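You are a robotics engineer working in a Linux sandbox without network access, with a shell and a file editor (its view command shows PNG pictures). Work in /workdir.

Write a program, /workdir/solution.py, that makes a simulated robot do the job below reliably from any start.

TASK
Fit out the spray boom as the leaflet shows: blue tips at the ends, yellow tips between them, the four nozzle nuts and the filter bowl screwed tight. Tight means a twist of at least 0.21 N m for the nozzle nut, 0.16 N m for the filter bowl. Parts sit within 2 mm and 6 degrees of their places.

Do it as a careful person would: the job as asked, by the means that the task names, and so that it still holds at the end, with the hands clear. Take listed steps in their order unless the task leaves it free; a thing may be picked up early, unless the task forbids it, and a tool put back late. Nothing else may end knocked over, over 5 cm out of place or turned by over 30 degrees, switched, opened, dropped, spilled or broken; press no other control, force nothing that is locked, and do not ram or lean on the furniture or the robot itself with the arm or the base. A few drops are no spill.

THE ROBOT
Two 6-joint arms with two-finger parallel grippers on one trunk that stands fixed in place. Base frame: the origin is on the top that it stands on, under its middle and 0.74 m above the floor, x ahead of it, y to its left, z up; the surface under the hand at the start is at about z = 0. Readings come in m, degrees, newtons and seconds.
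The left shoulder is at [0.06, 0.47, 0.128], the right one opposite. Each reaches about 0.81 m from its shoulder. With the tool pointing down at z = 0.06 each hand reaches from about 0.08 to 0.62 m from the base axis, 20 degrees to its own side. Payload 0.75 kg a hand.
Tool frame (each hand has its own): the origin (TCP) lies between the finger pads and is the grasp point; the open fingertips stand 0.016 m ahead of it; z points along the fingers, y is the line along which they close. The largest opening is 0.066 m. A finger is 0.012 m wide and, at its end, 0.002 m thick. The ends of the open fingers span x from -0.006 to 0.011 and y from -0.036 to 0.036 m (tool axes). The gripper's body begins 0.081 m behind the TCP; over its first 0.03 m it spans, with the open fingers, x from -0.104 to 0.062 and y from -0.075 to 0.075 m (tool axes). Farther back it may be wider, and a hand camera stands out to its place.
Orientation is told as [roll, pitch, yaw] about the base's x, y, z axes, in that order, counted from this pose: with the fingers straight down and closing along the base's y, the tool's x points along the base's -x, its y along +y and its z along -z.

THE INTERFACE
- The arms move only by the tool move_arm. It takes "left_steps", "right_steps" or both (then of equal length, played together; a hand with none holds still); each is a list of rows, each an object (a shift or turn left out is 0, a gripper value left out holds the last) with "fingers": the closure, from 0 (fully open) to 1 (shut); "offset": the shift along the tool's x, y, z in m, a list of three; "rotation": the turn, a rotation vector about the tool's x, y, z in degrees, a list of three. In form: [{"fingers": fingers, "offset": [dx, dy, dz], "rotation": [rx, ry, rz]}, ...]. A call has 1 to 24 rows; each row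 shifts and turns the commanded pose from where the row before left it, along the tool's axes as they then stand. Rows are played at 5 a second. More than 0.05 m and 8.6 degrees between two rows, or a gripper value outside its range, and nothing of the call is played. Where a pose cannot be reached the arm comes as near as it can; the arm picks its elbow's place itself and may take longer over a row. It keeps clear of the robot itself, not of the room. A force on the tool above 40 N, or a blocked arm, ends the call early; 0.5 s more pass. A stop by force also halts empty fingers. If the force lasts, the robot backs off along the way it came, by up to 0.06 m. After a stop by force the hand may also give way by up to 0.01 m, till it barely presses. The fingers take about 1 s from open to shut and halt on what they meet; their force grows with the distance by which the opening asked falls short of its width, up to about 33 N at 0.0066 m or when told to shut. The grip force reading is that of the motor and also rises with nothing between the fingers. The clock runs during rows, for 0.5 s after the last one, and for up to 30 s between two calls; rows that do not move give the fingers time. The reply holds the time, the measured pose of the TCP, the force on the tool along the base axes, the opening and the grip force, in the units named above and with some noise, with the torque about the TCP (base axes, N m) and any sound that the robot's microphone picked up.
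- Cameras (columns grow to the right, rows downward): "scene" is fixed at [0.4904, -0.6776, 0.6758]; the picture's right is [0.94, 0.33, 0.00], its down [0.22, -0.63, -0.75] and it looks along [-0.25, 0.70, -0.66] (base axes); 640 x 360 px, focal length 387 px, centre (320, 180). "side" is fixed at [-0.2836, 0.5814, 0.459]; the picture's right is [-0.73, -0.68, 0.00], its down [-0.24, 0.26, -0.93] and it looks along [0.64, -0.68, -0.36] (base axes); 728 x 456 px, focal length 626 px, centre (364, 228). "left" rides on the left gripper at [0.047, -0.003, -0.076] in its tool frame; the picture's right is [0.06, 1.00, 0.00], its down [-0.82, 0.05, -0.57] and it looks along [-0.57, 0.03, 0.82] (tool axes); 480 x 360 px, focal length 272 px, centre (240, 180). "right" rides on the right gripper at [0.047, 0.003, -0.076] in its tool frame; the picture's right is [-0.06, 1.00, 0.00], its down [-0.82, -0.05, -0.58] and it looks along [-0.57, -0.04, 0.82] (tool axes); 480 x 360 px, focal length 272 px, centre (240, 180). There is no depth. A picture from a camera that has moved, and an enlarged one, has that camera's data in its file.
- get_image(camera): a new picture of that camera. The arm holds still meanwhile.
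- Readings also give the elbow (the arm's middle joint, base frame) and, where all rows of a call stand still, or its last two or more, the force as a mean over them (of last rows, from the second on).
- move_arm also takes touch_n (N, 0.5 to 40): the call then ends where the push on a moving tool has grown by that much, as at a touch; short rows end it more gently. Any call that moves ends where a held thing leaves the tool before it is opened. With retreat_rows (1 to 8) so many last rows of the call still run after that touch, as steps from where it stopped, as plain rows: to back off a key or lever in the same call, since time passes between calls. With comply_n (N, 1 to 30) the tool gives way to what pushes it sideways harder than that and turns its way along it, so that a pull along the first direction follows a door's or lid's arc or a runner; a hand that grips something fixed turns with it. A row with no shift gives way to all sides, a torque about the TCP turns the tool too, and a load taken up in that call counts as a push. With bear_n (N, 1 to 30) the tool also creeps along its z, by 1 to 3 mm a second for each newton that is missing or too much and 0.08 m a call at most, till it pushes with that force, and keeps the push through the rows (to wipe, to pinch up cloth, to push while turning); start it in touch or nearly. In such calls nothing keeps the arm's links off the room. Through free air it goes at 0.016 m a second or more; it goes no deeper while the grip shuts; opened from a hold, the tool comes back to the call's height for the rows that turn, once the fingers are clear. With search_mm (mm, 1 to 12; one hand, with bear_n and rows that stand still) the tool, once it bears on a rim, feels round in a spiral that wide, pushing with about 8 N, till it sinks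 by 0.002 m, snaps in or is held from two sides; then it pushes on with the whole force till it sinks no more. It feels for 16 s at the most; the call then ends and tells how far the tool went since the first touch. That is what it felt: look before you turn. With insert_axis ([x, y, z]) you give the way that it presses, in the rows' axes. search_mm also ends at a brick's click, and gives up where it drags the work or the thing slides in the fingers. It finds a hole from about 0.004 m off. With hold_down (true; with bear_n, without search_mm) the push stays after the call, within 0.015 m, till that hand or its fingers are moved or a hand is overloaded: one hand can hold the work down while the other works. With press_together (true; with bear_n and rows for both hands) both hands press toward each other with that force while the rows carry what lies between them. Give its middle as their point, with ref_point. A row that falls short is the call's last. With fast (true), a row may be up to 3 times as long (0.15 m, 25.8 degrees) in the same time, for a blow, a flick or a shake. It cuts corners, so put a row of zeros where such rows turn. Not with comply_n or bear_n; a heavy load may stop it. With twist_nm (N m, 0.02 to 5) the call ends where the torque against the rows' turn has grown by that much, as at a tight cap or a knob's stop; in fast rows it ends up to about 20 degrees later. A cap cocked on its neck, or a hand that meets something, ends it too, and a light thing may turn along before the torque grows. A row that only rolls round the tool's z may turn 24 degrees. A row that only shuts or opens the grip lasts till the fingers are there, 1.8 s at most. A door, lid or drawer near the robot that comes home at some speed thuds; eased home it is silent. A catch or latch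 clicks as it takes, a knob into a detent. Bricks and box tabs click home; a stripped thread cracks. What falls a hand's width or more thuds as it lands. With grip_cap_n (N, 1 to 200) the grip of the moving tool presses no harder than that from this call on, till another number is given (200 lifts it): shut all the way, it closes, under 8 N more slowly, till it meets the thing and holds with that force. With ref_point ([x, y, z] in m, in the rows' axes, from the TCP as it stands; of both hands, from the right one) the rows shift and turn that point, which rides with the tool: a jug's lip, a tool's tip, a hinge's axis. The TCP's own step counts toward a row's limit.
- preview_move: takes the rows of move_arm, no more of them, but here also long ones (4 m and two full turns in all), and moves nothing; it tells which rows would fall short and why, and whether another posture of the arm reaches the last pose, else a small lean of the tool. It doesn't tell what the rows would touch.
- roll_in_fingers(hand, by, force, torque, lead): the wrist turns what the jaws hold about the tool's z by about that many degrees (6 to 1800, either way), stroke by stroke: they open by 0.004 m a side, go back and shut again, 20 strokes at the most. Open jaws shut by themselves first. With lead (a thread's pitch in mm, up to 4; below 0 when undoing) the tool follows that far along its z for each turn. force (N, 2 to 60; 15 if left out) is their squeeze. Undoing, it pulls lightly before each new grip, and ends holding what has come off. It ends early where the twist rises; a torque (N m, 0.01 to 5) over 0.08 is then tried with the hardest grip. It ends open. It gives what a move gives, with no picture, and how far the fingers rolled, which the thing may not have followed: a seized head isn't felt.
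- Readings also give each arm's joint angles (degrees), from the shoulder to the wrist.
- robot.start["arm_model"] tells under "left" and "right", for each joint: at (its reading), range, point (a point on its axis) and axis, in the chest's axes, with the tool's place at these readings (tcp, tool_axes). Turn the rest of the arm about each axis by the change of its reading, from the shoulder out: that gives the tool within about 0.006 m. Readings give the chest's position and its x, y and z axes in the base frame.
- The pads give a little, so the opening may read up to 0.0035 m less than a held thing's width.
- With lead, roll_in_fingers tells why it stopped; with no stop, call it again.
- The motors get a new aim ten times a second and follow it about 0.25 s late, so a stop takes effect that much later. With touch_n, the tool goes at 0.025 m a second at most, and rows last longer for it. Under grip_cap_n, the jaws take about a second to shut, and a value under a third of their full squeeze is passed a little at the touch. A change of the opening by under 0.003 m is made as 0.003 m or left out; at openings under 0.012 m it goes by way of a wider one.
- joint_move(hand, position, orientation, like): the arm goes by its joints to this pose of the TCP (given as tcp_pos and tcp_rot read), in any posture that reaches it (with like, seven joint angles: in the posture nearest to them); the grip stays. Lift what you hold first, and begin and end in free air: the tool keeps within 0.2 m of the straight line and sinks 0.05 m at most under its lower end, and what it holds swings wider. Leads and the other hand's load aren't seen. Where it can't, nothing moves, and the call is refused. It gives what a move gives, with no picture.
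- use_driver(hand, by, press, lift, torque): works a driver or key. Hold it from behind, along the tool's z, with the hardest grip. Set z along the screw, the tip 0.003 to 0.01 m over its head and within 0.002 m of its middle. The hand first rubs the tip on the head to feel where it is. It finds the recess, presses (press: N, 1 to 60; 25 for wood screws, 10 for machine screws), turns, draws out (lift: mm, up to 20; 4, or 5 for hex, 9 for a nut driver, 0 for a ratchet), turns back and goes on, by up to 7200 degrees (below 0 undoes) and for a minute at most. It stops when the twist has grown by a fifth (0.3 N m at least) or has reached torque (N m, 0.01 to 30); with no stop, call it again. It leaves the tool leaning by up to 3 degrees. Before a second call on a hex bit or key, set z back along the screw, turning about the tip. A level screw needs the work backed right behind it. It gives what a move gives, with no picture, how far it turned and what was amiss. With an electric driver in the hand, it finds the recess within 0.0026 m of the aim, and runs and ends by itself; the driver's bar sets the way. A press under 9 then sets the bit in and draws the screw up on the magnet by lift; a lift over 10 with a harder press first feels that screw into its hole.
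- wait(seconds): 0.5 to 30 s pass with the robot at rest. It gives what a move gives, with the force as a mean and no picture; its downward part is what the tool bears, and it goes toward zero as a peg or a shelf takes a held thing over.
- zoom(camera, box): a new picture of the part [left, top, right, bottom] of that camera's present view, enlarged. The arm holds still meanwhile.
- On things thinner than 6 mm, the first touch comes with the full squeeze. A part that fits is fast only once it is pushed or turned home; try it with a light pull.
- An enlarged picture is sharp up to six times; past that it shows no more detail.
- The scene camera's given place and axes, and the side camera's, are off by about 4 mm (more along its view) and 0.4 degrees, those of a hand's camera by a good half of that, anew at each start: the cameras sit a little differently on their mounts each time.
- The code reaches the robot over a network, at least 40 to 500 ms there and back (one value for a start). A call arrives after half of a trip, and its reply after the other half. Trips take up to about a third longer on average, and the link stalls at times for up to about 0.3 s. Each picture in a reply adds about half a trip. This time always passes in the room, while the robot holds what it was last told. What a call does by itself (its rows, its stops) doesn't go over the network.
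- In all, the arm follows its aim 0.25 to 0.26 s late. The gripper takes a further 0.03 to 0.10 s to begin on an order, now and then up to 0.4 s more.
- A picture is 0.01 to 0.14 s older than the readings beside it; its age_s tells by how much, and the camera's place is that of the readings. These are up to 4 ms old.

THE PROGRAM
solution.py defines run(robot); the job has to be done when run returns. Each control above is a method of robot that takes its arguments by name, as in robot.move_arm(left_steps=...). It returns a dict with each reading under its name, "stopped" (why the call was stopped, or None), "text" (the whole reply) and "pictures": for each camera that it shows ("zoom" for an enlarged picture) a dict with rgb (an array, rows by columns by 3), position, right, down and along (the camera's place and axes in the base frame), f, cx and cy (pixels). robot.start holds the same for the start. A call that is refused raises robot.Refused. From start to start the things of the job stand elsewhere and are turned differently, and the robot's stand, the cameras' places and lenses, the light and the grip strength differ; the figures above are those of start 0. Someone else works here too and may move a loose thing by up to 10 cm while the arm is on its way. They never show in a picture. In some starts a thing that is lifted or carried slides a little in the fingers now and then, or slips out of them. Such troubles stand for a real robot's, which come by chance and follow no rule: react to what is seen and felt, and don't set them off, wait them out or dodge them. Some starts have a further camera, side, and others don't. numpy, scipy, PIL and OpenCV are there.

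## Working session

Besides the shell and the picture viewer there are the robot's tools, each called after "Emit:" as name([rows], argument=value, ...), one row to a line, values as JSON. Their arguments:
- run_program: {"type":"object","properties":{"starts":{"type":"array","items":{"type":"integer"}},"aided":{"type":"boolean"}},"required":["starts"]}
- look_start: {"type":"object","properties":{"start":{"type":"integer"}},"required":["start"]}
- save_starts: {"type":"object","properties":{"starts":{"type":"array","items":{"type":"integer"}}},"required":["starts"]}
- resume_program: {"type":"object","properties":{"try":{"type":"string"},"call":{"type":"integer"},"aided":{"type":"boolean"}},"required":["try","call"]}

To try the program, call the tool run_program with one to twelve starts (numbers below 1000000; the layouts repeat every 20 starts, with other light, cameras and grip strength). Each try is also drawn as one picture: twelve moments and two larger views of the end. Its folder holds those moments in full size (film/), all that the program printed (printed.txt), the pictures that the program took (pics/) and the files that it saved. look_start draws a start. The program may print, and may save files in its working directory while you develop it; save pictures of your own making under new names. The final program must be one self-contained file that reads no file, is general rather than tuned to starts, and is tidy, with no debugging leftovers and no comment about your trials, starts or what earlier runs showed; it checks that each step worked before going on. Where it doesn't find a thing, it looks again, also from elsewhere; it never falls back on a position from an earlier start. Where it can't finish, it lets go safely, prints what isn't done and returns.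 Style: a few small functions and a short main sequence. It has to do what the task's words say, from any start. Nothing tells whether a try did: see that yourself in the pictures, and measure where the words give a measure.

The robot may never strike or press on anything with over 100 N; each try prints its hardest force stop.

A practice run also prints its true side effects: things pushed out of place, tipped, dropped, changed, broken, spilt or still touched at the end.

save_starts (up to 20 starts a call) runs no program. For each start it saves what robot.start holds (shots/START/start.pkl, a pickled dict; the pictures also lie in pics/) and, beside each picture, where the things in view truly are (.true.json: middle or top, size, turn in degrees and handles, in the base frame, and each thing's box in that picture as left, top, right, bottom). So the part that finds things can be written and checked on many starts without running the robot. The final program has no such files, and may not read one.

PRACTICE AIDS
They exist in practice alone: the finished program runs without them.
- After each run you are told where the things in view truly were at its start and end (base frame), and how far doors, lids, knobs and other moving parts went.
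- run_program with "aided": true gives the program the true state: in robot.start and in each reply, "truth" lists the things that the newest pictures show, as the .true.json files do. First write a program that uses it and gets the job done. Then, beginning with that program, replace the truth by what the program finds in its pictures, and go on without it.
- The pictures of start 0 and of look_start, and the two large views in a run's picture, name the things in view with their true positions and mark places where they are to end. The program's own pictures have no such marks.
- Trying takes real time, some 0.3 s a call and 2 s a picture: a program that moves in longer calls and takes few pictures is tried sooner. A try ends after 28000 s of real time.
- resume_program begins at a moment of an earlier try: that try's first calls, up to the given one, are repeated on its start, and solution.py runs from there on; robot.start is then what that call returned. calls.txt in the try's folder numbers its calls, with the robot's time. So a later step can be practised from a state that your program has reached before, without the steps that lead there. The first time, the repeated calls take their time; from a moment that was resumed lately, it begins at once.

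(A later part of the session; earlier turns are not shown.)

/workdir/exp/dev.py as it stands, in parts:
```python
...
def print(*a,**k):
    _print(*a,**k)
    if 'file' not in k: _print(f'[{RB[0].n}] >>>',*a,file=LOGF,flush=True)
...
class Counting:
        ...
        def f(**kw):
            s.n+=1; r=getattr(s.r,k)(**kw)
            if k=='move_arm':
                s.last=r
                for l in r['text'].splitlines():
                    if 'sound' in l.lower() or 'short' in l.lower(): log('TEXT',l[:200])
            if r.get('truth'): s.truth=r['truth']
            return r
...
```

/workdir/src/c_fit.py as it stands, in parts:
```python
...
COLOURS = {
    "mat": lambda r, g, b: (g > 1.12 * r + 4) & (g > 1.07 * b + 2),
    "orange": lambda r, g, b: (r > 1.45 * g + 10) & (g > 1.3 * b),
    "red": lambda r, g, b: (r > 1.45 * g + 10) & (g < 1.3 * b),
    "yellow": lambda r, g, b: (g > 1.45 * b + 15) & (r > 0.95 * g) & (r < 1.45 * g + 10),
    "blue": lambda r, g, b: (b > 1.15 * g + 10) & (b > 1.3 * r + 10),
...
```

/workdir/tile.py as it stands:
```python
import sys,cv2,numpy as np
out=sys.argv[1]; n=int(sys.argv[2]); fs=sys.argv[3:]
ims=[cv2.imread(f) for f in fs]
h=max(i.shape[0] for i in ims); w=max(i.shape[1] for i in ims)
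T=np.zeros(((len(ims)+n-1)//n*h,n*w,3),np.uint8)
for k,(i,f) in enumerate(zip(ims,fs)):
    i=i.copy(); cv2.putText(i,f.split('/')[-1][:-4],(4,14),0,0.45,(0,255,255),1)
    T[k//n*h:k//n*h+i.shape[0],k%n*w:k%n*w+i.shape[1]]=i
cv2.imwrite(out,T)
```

View /workdir/v/a.png

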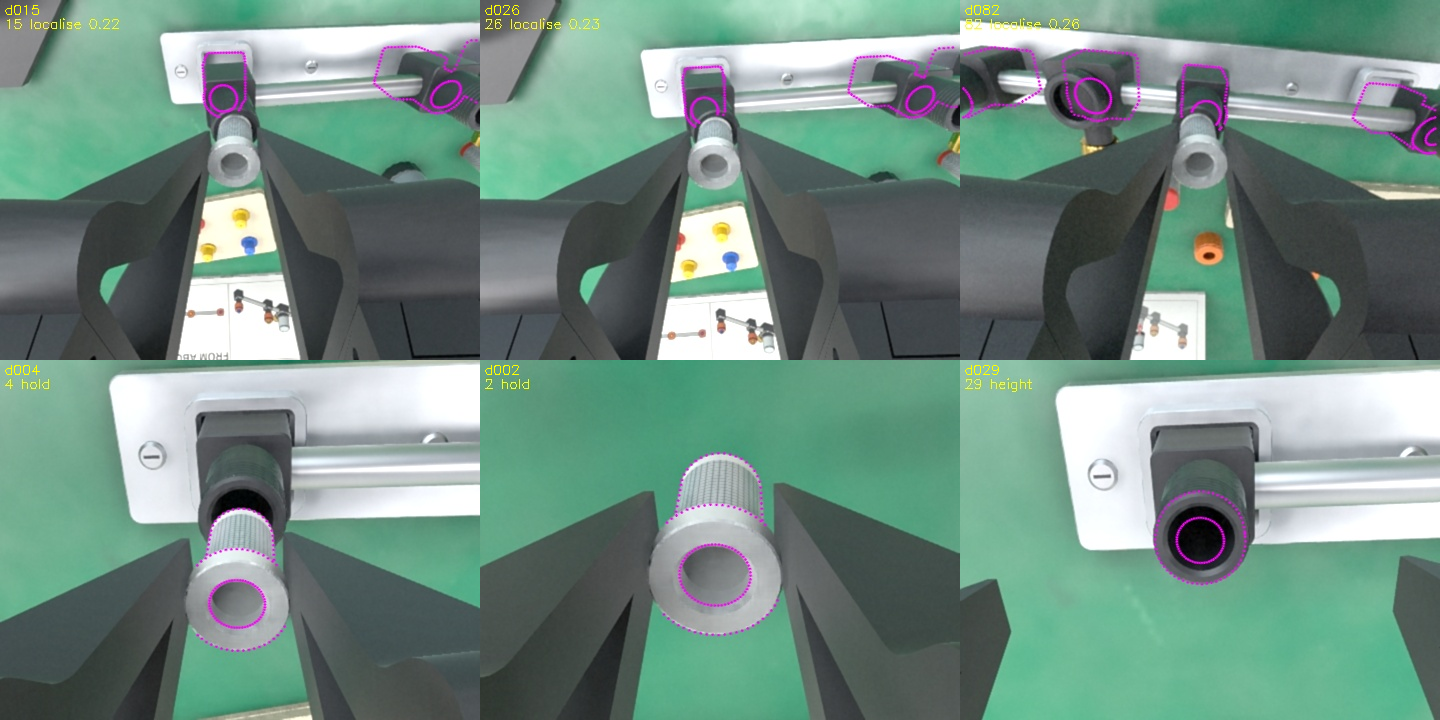

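```bash
cd /workdir/runs; for s in 200 214; do echo == $s; grep -h "height\|>>> Fitting" 028_start$s/log.txt | cut -c1-120; done; echo == 207; sed -n 400,440p 028_start207/log.txt | grep -v "survey\|plan\|pick" | cut -c1-220
```

```text
== 200
[119] >>> Fitting the strainer at -180 mm: the boom is not where it was
[164]   height strainer [-0.5  0.2 44.9] 0.36 d13 truth [273.  12.] foot 0 tilt 0
[267]   height strainer [ 1.3 -0.8 60. ] 0.99 d35 truth [ 206. -230.] foot 62 tilt 2
[297]   height strainer [ 1.8 -0.2 40.8] 0.99 d38 truth [ 205. -230.] foot 43 tilt 1
[348]   height strainer [ 1.5  0.2 60.8] 0.84 d48 truth [205. 129.] foot 61 tilt 1
[380]   height strainer [ 1.5  0.  42.6] 0.88 d51 truth [205. 129.] foot 43 tilt 0
[468]   height strainer [-0.4  0.7 60.9] 0.98 d64 truth [ 205. -110.] foot 61 tilt 1
[500]   height strainer [-0.3  0.6 43.9] 0.97 d67 truth [ 205. -110.] foot 43 tilt 1
[590] >>> Fitting the strainer at 60 mm: the boom is not where it was
[634]   height strainer [ 0.  -0.1 43.7] 0.26 d81 truth [ 205. -110.] foot 43 tilt 1
[724] >>> Fitting the strainer at 60 mm: the strainer does not go into its place
[770]   height strainer [ 0.4  0.1 43. ] 0.32 d103 truth [ 205. -109.] foot 43 tilt 1
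[810] >>> Fitting the strainer at 60 mm: the boom is not where it was
[858]   height strainer [ 0.2  0.3 50.6] 0.28 d114 truth [ 205. -109.] foot 43 tilt 1
[904]   height strainer [-0.6 -0.1 62.4] 0.99 d124 truth [205.  10.] foot 61 tilt 0
[941]   height strainer [-0.4 -0.  44.5] 0.95 d127 truth [205.  10.] foot 43 tilt 1
[969]   height strainer [-0.3 -0.1 44.4] 0.97 d130 truth [205.  10.] foot 43 tilt 1
[994] >>> Fitting the strainer at 60 mm: the strainer does not go home
[1023]   height strainer [-0.5 -0.3 44.8] 0.99 d133 truth [205.  10.] foot 43 tilt 0
[1026]   height strainer [-0.3 -0.3 44.5] 0.99 d136 truth [205.  10.] foot 43 tilt 0
[1053]   height strainer [-0.4 -0.3 44.4] 0.98 d139 truth [205.  10.] foot 43 tilt 0
[1079]   height strainer [-0.4 -0.3 44.3] 1.00 d142 truth [205.  10.] foot 43 tilt 0
[1104] >>> Fitting the strainer at 60 mm: the strainer does not go home
[1134]   height strainer [-0.4 -0.4 44.4] 0.97 d145 truth [205.   9.] foot 43 tilt 0
[1137]   height strainer [-0.3 -0.4 44.3] 0.97 d148 truth [205.   9.] foot 43 tilt 0
[1164]   height strainer [-0.4 -0.4 44.4] 0.99 d151 truth [205.   9.] foot 43 tilt 0
[1192]   height strainer [-0.6 -0.5 44.9] 0.98 d154 truth [205.   9.] foot 43 tilt 0
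[1218] >>> Fitting the strainer at 60 mm: the strainer does not go home
== 214
[123]   height strainer [ 1.2 -0.2 65.3] 0.97 d12 truth [ 106. -130.] foot 66 tilt 1
[155]   height strainer [ 1.2  0.  42.5] 0.91 d15 truth [ 105. -129.] foot 43 tilt 0
[205]   height strainer [ 0.7 -0.1 64.6] 0.97 d25 truth [105. 229.] foot 66 tilt 1
[240]   height strainer [ 1.7 -0.1 42.5] 0.90 d28 truth [106. 230.] foot 43 tilt 1
[295]   height strainer [-0.9 -0.  60.8] 0.93 d42 truth [105. -11.] foot 60 tilt 2
[332]   height strainer [-0.2 -0.3 44.2] 0.98 d45 truth [105. -11.] foot 43 tilt 1
[358]   height strainer [-0.1 -0.3 44.1] 0.99 d48 truth [105. -11.] foot 43 tilt 0
[443] >>> Fitting the strainer at 60 mm: the strainer does not go into its place
[490]   height strainer [ 0.1 -0.1 51.3] 0.25 d70 truth [105. -10.] foot 43 tilt 0
[575] >>> Fitting the strainer at 60 mm: the strainer does not go into its place
[620]   height strainer [ 0.1 -0.4 43.7] 0.27 d92 truth [106. -10.] foot 43 tilt 0
[707] >>> Fitting the strainer at 60 mm: the strainer does not go into its place
[754]   height strainer [ 0.1  0.6 56.8] 0.33 d114 truth [111. 230.] foot 43 tilt 8
[798]   height strainer [-0.5  0.5 63.3] 0.96 d124 truth [105. 111.] foot 63 tilt 0
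[828]   height strainer [-0.4 -0.5 43.6] 0.97 d127 truth [105. 109.] foot 43 tilt 0
[872]   height blue tip [ 0.8 -0.2 65.8] 0.99 d137 truth [ 104. -129.] foot 69 tilt 1
[955]   height blue tip [ 1.5 -0.1 63.8] 0.95 d150 truth [105. 229.] foot 69 tilt 2
[1009]   height yellow tip [ 0.6  0.4 69.4] 1.00 d160 truth [105.  -9.] foot 69 tilt 0
[1088]   height yellow tip [ 0.  -0.6 69.1] 1.00 d173 truth [105. 109.] foot 69 tilt 0
[1175]   height nut [ 1.4 -0.8 62.5] 0.70 d186 truth [ 105. -130.] foot 65 tilt 0
[1299]   height nut [ 0.9 -0.7 57.2] 0.64 d189 truth [ 105. -130.] foot 59 tilt 0
[1357]   height nut [ 1.6  0.5 63.8] 0.66 d199 truth [105. 230.] foot 65 tilt 0
[1483]   height nut [ 1.3  0.2 58.7] 0.73 d202 truth [105. 230.] foot 59 tilt 0
[1541]   height nut [-0.6  0.3 65.7] 0.71 d212 truth [105. -10.] foot 65 tilt 0
[1665]   height nut [-0.6  0.3 59.9] 0.71 d215 truth [105. -10.] foot 59 tilt 0
[1726]   height nut [-0.3  0.  65.4] 0.71 d225 truth [105. 110.] foot 65 tilt 0
[1848]   height nut [-0.5 -0.1 59.8] 0.63 d228 truth [105. 110.] foot 59 tilt 0
[1895]   height filter [-0.1 -0.4 45.3] 0.72 d238 truth [105.  50.] foot 44 tilt 0
[1921]   height filter [-0.2 -0.6 44.7] 0.71 d241 truth [105.  50.] foot 44 tilt 0
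[2064]   height bowl [-0.8 -0.1 47.6] 0.54 d257 truth [105.  50.] foot 47 tilt 0
[2187]   height bowl [-0.9  0.1 41.5] 0.45 d260 truth [105.  50.] foot 41 tilt 0
== 207
[2180] ===== filter 0 clock 2724.6
[2198]    sink 51.3->44.5 (to 44.1) off [0.8 0. ] F 3.9->4.5 lim 6 bend 1.2 steps 4 0/-0/0
[2202]    hold [-0.2  0.2 43.9] axis [ 0.3 -0.6] refit [-0.8  0.2 -0. ] [ 0.3 -0.6] 0.26/21 0.77/63 w16.4 d248 est [232.4 -59.9  30.8] 0.5 truth [235. -62.] foot 31 tilt 1
[2206]    fit localise [-1.5  0.3 -3.2] [ 0.  -0.5  0.1] 0.82 297 d249
[2210]    sink 67.2->61.4 (to 61.0) off [ 0.1 -0. ] F 4.1->4.8 lim 6 bend 0.2 steps 3 0/0/-1
[2212]    hold [-0.2  0.2 43.9] axis [ 0.3 -0.6] refit [ 0.1 -0.   0. ] [-0.2  0. ] 0.68/50 0.68/50 w16.4 d250 est [152.7 -98.8  60.7] 0.1 truth [ 155. -101.] foot 57 tilt 0
[2212]    fit localise [ 0.4 -0.   0.1] [ 0.2  0.1 -0. ] 0.67 327 d251 d252
[2225]    sink 60.6->47.1 (to 43.0) off [0.3 0.7] F 4.8->22.7 lim 15 bend 12.7 steps 13 0/0/-1
[2230]    fit localise [-0.1 -0.1  0.1] [0.  0.2 0.1] 0.63 329 d253 d254
[2230]   height filter [-0.5  0.6 47.1] 0.64 d255 truth [155. -99.] foot 44 tilt 0
[2247] >>> Fitting the filter at 0 mm: the right arm was stopped: stopped in row 1 (right hand): the force on the tool passed its limit at 41 N (the readings are from after the stop); the commanded pose is now the measur
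[2280]    fit localise [ 0.  -0.2 -0. ] [ 0.  -0.1 -0. ] 0.67 306 d256 d257
[2280]   height filter [-0.1  0.6 46.8] 0.64 d258 truth [155. -99.] foot 44 tilt 0
[2283]    fit localise [-0.2  0.2  0. ] [-0.  0.  0.] 0.67 331 d259 d260
[2283]   height filter [-0.4  0.6 47.4] 0.65 d261 truth [155. -99.] foot 44 tilt 0
[2299]    sink 97.2->89.3 (to 83.0) off [-0.4  0.3] F 4.3->33.5 lim 28 bend 20.1 steps 14 0/0/1
[2305]    fit localise [ 0.2 -0.1  0. ] [ 0.1 -0.1  0. ] 0.67 331 d262 d263
[2305]   height filter [-0.2  0.8 47. ] 0.64 d264 truth [155. -99.] foot 44 tilt 0
[2322]    sink 98.7->89.5 (to 83.0) off [0.3 0.1] F 4.6->35.5 lim 28 bend 20.7 steps 15 0/0/1
[2328]    fit localise [-0.2 -0.1 -0.2] [-0.  0. -0.] 0.65 313 d265 d266
[2328]   height filter [-0.2  0.8 46.9] 0.64 d267 truth [155. -99.] foot 44 tilt 0
[2347]    sink 97.8->89.6 (to 83.0) off [0.4 0.6] F -0.4->33.2 lim 28 bend 25.7 steps 17 -0/0/1
[2350] >>> Fitting the filter at 0 mm: the filter does not go home
[2382]    fit localise [ 0.2 -0.1  0. ] [-0.1  0.   0. ] 0.67 298 d268 d269
[2382]   height filter [-0.1  0.6 46.7] 0.64 d270 truth [155. -99.] foot 44 tilt 0
[2385]    fit localise [-0.2  0.2  0.4] [-0. -0.  0.] 0.66 308 d271 d272
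[2385]   height filter [-0.1  0.5 46.7] 0.64 d273 truth [155. -99.] foot 44 tilt 0
[2402]    sink 95.8->89.3 (to 83.0) off [1.1 0.2] F 4.3->38.9 lim 28 bend 23.6 steps 15 0/-0/0
[2408]    fit localise [ 0.3 -0.3 -0.2] [ 0.1 -0.   0. ] 0.66 330 d274 d275
[2408]   height filter [-0.1  0.7 47. ] 0.64 d276 truth [155. -99.] foot 44 tilt 0
[2425]    sink 97.4->89.5 (to 83.0) off [0.6 0.5] F 3.7->32.3 lim 28 bend 22.1 steps 15 0/-0/1
[2431]    fit localise [-0.1 -0.   0.1] [-0.1 -0.  -0. ] 0.67 329 d277 d278
[2431]   height filter [-0.2  0.8 47.1] 0.64 d279 truth [155. -99.] foot 44 tilt 0
[2449]    sink 98.4->89.2 (to 83.0) off [0.8 0.1] F 5.0->33.7 lim 28 bend 22.9 steps 16 1/0/1
[2452] >>> Fitting the filter at 0 mm: the filter does not go home
```

```bash
cd /workdir/runs; grep -rhi "thud\|click\|microphone\|heard" --include=*.txt . | cut -c1-200 | sort | uniq -c | sort -rn | head; grep -rh "TEXT" --include=log.txt . | cut -c1-160 | sed 's/^\[[0-9]*\]//' | sort | uniq -c | sort -rn | head -5; ls; ls -la --time-style=full-iso 028_start2*/log.txt 028_start2*/solution.py 028_start2*/ck44.pkl 2>/dev/null; sed -n 281,306p 028_start207/log.txt | grep twist | cut -c1-200
```

```text
      1  TEXT right hand out of reach, approached as far as the arm can: row 1 (row 1: the arm can't take that pose from this posture; short by 0.0 m and 4.0 degr
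002_start9
003_start3
004_start0
005_start0
006_start15
006_start3
007_start0
008_start0
008_start21
008_start42
009_start0
010_start1
010_start14
010_start15
010_start7
011_start0
011_start7
012_start0
013_start0
014_start0
015_start0
016_start0
016_start7
017_start7
018_start27
018_start7
019_start7
020_start7
021_start7
022_start7
023_start7
024_start7
025_start7
026_start100
026_start101
026_start102
026_start103
026_start104
026_start105
026_start106
026_start107
026_start108
026_start109
027_start110
027_start111
027_start112
027_start113
027_start114
027_start115
027_start116
027_start117
027_start118
027_start119
028_start200
028_start207
028_start214
-rw-r--r-- 1 agent agent   23010 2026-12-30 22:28:10.277964360 +0000 028_start200/log.txt
-rw-r--r-- 1 agent agent   61832 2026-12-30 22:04:14.914000074 +0000 028_start200/solution.py
-rw-r--r-- 1 agent agent 1960064 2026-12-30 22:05:33.534520818 +0000 028_start207/ck44.pkl
-rw-r--r-- 1 agent agent   47397 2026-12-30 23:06:48.002251443 +0000 028_start207/log.txt
-rw-r--r-- 1 agent agent   61832 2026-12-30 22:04:14.782833442 +0000 028_start207/solution.py
-rw-r--r-- 1 agent agent   43091 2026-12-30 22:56:59.380151158 +0000 028_start214/log.txt
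-rw-r--r-- 1 agent agent   61832 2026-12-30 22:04:14.819867750 +0000 028_start214/solution.py
[1394]     twist 11 11 10 -1 6 -2 -1 4 7 2 3 -2 at [ 150.  -279.8   82.5] F [2.6, -0.9, 5.9] w 0.028 g 33.6
[1409]     twist 8 8 2 10 10 5 1 7 -3 5 6 4 at [ 149.4 -279.1   80.9] F [-0.3, -2.6, 2.5] w 0.0276 g 33.4
[1424]     twist 9 8 12 9 9 4 1 9 10 -2 6 3 at [ 148.9 -278.9   79.7] F [2.0, 2.7, 0.8] w 0.0276 g 33.1
[1439]     twist 13 8 6 5 7 9 -4 6 3 9 5 7 at [ 149.2 -279.3   78.3] F [-0.4, -3.0, 1.8] w 0.028 g 33.0
[1454]     twist 6 4 9 10 13 10 -3 0 11 3 5 3 at [ 149.1 -279.2   77.2] F [2.3, 3.8, 0.8] w 0.028 g 32.7
[1469]     twist 2 8 9 10 9 7 -1 1 -5 -2 0 10 at [ 149.1 -279.    75.9] F [-1.0, -3.8, 0.1] w 0.0276 g 33.0
[1484]     twist 11 6 10 7 10 2 1 6 2 8 10 5 at [ 149.1 -279.2   74.8] F [3.3, 2.7, 2.2] w 0.028 g 33.4
[1493]     twist 14 16(1.0) 24(1.9) .26(2.3) .44(3.0) .49(3.5) at [ 148.3 -279.4   74.3] F [1.3, 2.3, 4.1] w 0.0276 g 33.0
```

```bash
cd /workdir/runs; for d in 026_start10[0-9] 027_start11[0-9]; do echo $d $(stat -c %y $d/solution.py | cut -c12-19) $(ls -t --time-style=+%T -l $d/pics | sed -n 2p | awk '{print $6}') $(ls -tr --time-style=+%T -l $d/pics | sed -n 2p | awk '{print $6}') $(wc -l < $d/calls.txt) $(tail -1 $d/calls.txt); done; cat /workdir/exp/common.py | head -5; grep -h twist 028_start214/log.txt | awk 'NR%8==0 || /\(/' | cut -c1-170 | head -30
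```

```text
026_start100 20:49:17 00:00:00 00:00:00 86 86 68.0 s preview_move
026_start101 20:49:33 00:00:00 00:00:00 86 86 55.2 s preview_move
026_start102 20:49:37 00:00:00 00:00:00 86 86 49.0 s preview_move
026_start103 20:49:17 00:00:00 00:00:00 87 87 64.5 s preview_move
026_start104 20:49:17 00:00:00 00:00:00 86 86 59.6 s preview_move
026_start105 20:49:53 00:00:00 00:00:00 86 86 55.4 s preview_move
026_start106 20:49:51 00:00:00 00:00:00 86 86 48.8 s preview_move
026_start107 20:49:37 00:00:00 00:00:00 86 86 82.2 s preview_move
026_start108 20:49:18 00:00:00 00:00:00 86 86 60.5 s preview_move
026_start109 20:49:36 00:00:00 00:00:00 87 87 77.8 s preview_move
027_start110 21:05:12 00:00:00 00:00:00 86 86 49.5 s preview_move
027_start111 21:05:01 00:00:00 00:00:00 86 86 63.4 s preview_move
027_start112 21:05:01 00:00:00 00:00:00 86 86 73.6 s preview_move
027_start113 21:04:59 00:00:00 00:00:00 87 87 52.3 s preview_move
027_start114 21:05:14 00:00:00 00:00:00 86 86 67.2 s preview_move
027_start115 21:05:14 00:00:00 00:00:00 86 86 50.0 s preview_move
027_start116 21:05:25 00:00:00 00:00:00 86 86 52.4 s preview_move
027_start117 21:05:01 00:00:00 00:00:00 86 86 49.9 s preview_move
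027_start118 21:05:13 00:00:00 00:00:00 86 86 59.7 s preview_move
027_start119 21:05:24 00:00:00 00:00:00 86 86 61.9 s preview_move
import pickle,copy
np.set_printoptions(linewidth=200,suppress=True,precision=2)
KN={'tip strainer':'strainer','blue spray tip':'blue tip','yellow spray tip':'yellow tip','red spray tip':'red tip','nozzle nut':'nut','line filter':'filter','filter bowl':'bowl'}
LOGF=open('log.txt','w'); NPIC=[0]
def log(*a): print(*a,file=LOGF,flush=True)
[1212]     twist 5 9 7 17(0.8) .5 -4 7 1 4 3 7 4 1 at [ 109.1 -132.5   78.2] F [-0.5, -3.5, 5.8] w 0.0278 g 32.9
[1294]     twist 8 12 41(3.2) .59(4.1) at [ 107.3 -132.2   70.8] F [0.2, -3.7, 2.7] w 0.0274 g 33.1
[1380]     twist 10 5 3 9 12 7 7 5 12 16(0.9) 11 9 at [113.7 231.4  82.4] F [1.8, 4.0, 5.0] w 0.0278 g 32.8
[1455]     twist 5 13 15(1.0) 11 7 -2 5 1 12 11 6 10 at [114.  231.3  76.3] F [1.2, 0.4, 1.0] w 0.0278 g 32.5
[1470]     twist 13 10 10 -1 15(0.9) 1 -6 -3 6 4 10 13 at [113.8 231.6  74.7] F [1.4, 1.0, 1.0] w 0.0278 g 32.9
[1478]     twist 14 16(1.0) 20(1.5) 37(3.0) .47(3.3) at [114.3 231.4  74.2] F [1.6, -1.2, 0.3] w 0.0278 g 33.4
[1660]     twist 11 11 28(1.5) .30(2.1) .41(2.6) at [110.2  -9.1  72.1] F [-1.6, 2.7, 0.7] w 0.0278 g 32.5
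[1820]     twist 5 2 3 1 2 0 16(1.0) 11 14 8 15(0.8) 2 at [110.7 109.6  78. ] F [-0.3, 1.0, -0.3] w 0.0278 g 32.7
[1843]     twist 0 17(1.0) .13 36(2.2) .39(2.8) at [111.7 111.1  76.7] F [-0.4, -5.7, 7.1] w 0.0278 g 32.8
[2085]     twist 2 2 6 7 12 12 12 15(0.9) 15(0.7) 8 8 7 at [110.6  48.5  88.9] F [-0.2, -4.2, -0.4] w 0.0326 g 33.2
[2130]     twist 9 4 6 8 4 10 15(1.0) 13 11 11 3 3 at [110.7  48.1  85.1] F [0.2, -6.0, 0.9] w 0.0322 g 33.1
[2145]     twist 11 10 8 7 6 16(1.0) 12 4 6 8 4 4 at [110.7  48.   83.3] F [1.4, -7.7, -0.2] w 0.0322 g 32.7
[2160]     twist 9 6 10 3 9 5 16(0.9) 10 2 6 4 0 at [110.7  48.1  82.3] F [-0.1, -5.5, 0.0] w 0.0326 g 33.4
[2182]     twist 10 27(2.0) .32(2.2) .35(2.2) at [110.5  50.5  80.7] F [-0.2, -6.8, 3.4] w 0.0322 g 32.9
```

```bash
cd /workdir/runs/028_start214; python3 ../../tile.py /workdir/v/a.png 3 d257.jpg d260.jpg d241.jpg d150.jpg d202.jpg d028.jpg; cat > /tmp/q.py <<'E'
import sys; sys.argv=['x']
exec(open('/workdir/src/a_geometry.py').read()+open('/workdir/src/b_shapes.py').read()+open('/workdir/src/c_fit.py').read())
for n in ('257','260','241','150','202','028'):
    im=cv2.imread(f'/workdir/runs/028_start214/d{n}.jpg')[:,:,::-1]; rgb=255*(im/255.)**(1/.7)
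    m=((im[...,0]>200)&(im[...,2]>200)&(im[...,1]<90)); pts=np.argwhere(m)[:,::-1].astype(np.int32)
    mask=cv2.fillConvexPoly(np.zeros(m.shape,np.uint8),cv2.convexHull(pts),1)>0; mask&=~(cv2.dilate(np.uint8(m),np.ones((3,3)))>0)
    print(n,{k:round(float(f(*rgb.transpose(2,0,1))[mask].mean()),2) for k,f in COLOURS.items()})
E
python3 /tmp/q.py
```

```text
257 {'mat': 0.0, 'orange': 0.0, 'red': 0.04, 'yellow': 0.0, 'blue': 0.0, 'white': 0.28, 'glass': 0.6}
260 {'mat': 0.0, 'orange': 0.0, 'red': 0.04, 'yellow': 0.0, 'blue': 0.0, 'white': 0.17, 'glass': 0.47}
241 {'mat': nan, 'orange': nan, 'red': nan, 'yellow': nan, 'blue': nan, 'white': nan, 'glass': nan}
150 {'mat': 0.0, 'orange': 0.0, 'red': 0.01, 'yellow': 0.0, 'blue': 0.99, 'white': 0.02, 'glass': 0.0}
202 {'mat': 0.0, 'orange': 0.39, 'red': 0.07, 'yellow': 0.0, 'blue': 0.51, 'white': 0.01, 'glass': 0.0}
028 {'mat': 0.0, 'orange': 0.0, 'red': 0.02, 'yellow': 0.0, 'blue': 0.0, 'white': 0.59, 'glass': 0.04}/tmp/q.py:7: RuntimeWarning: Mean of empty slice.
  print(n,{k:round(float(f(*rgb.transpose(2,0,1))[mask].mean()),2) for k,f in COLOURS.items()})
numpy/_core/_methods.py:144: RuntimeWarning: invalid value encountered in scalar divide
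  ret = ret.dtype.type(ret / rcount)
```

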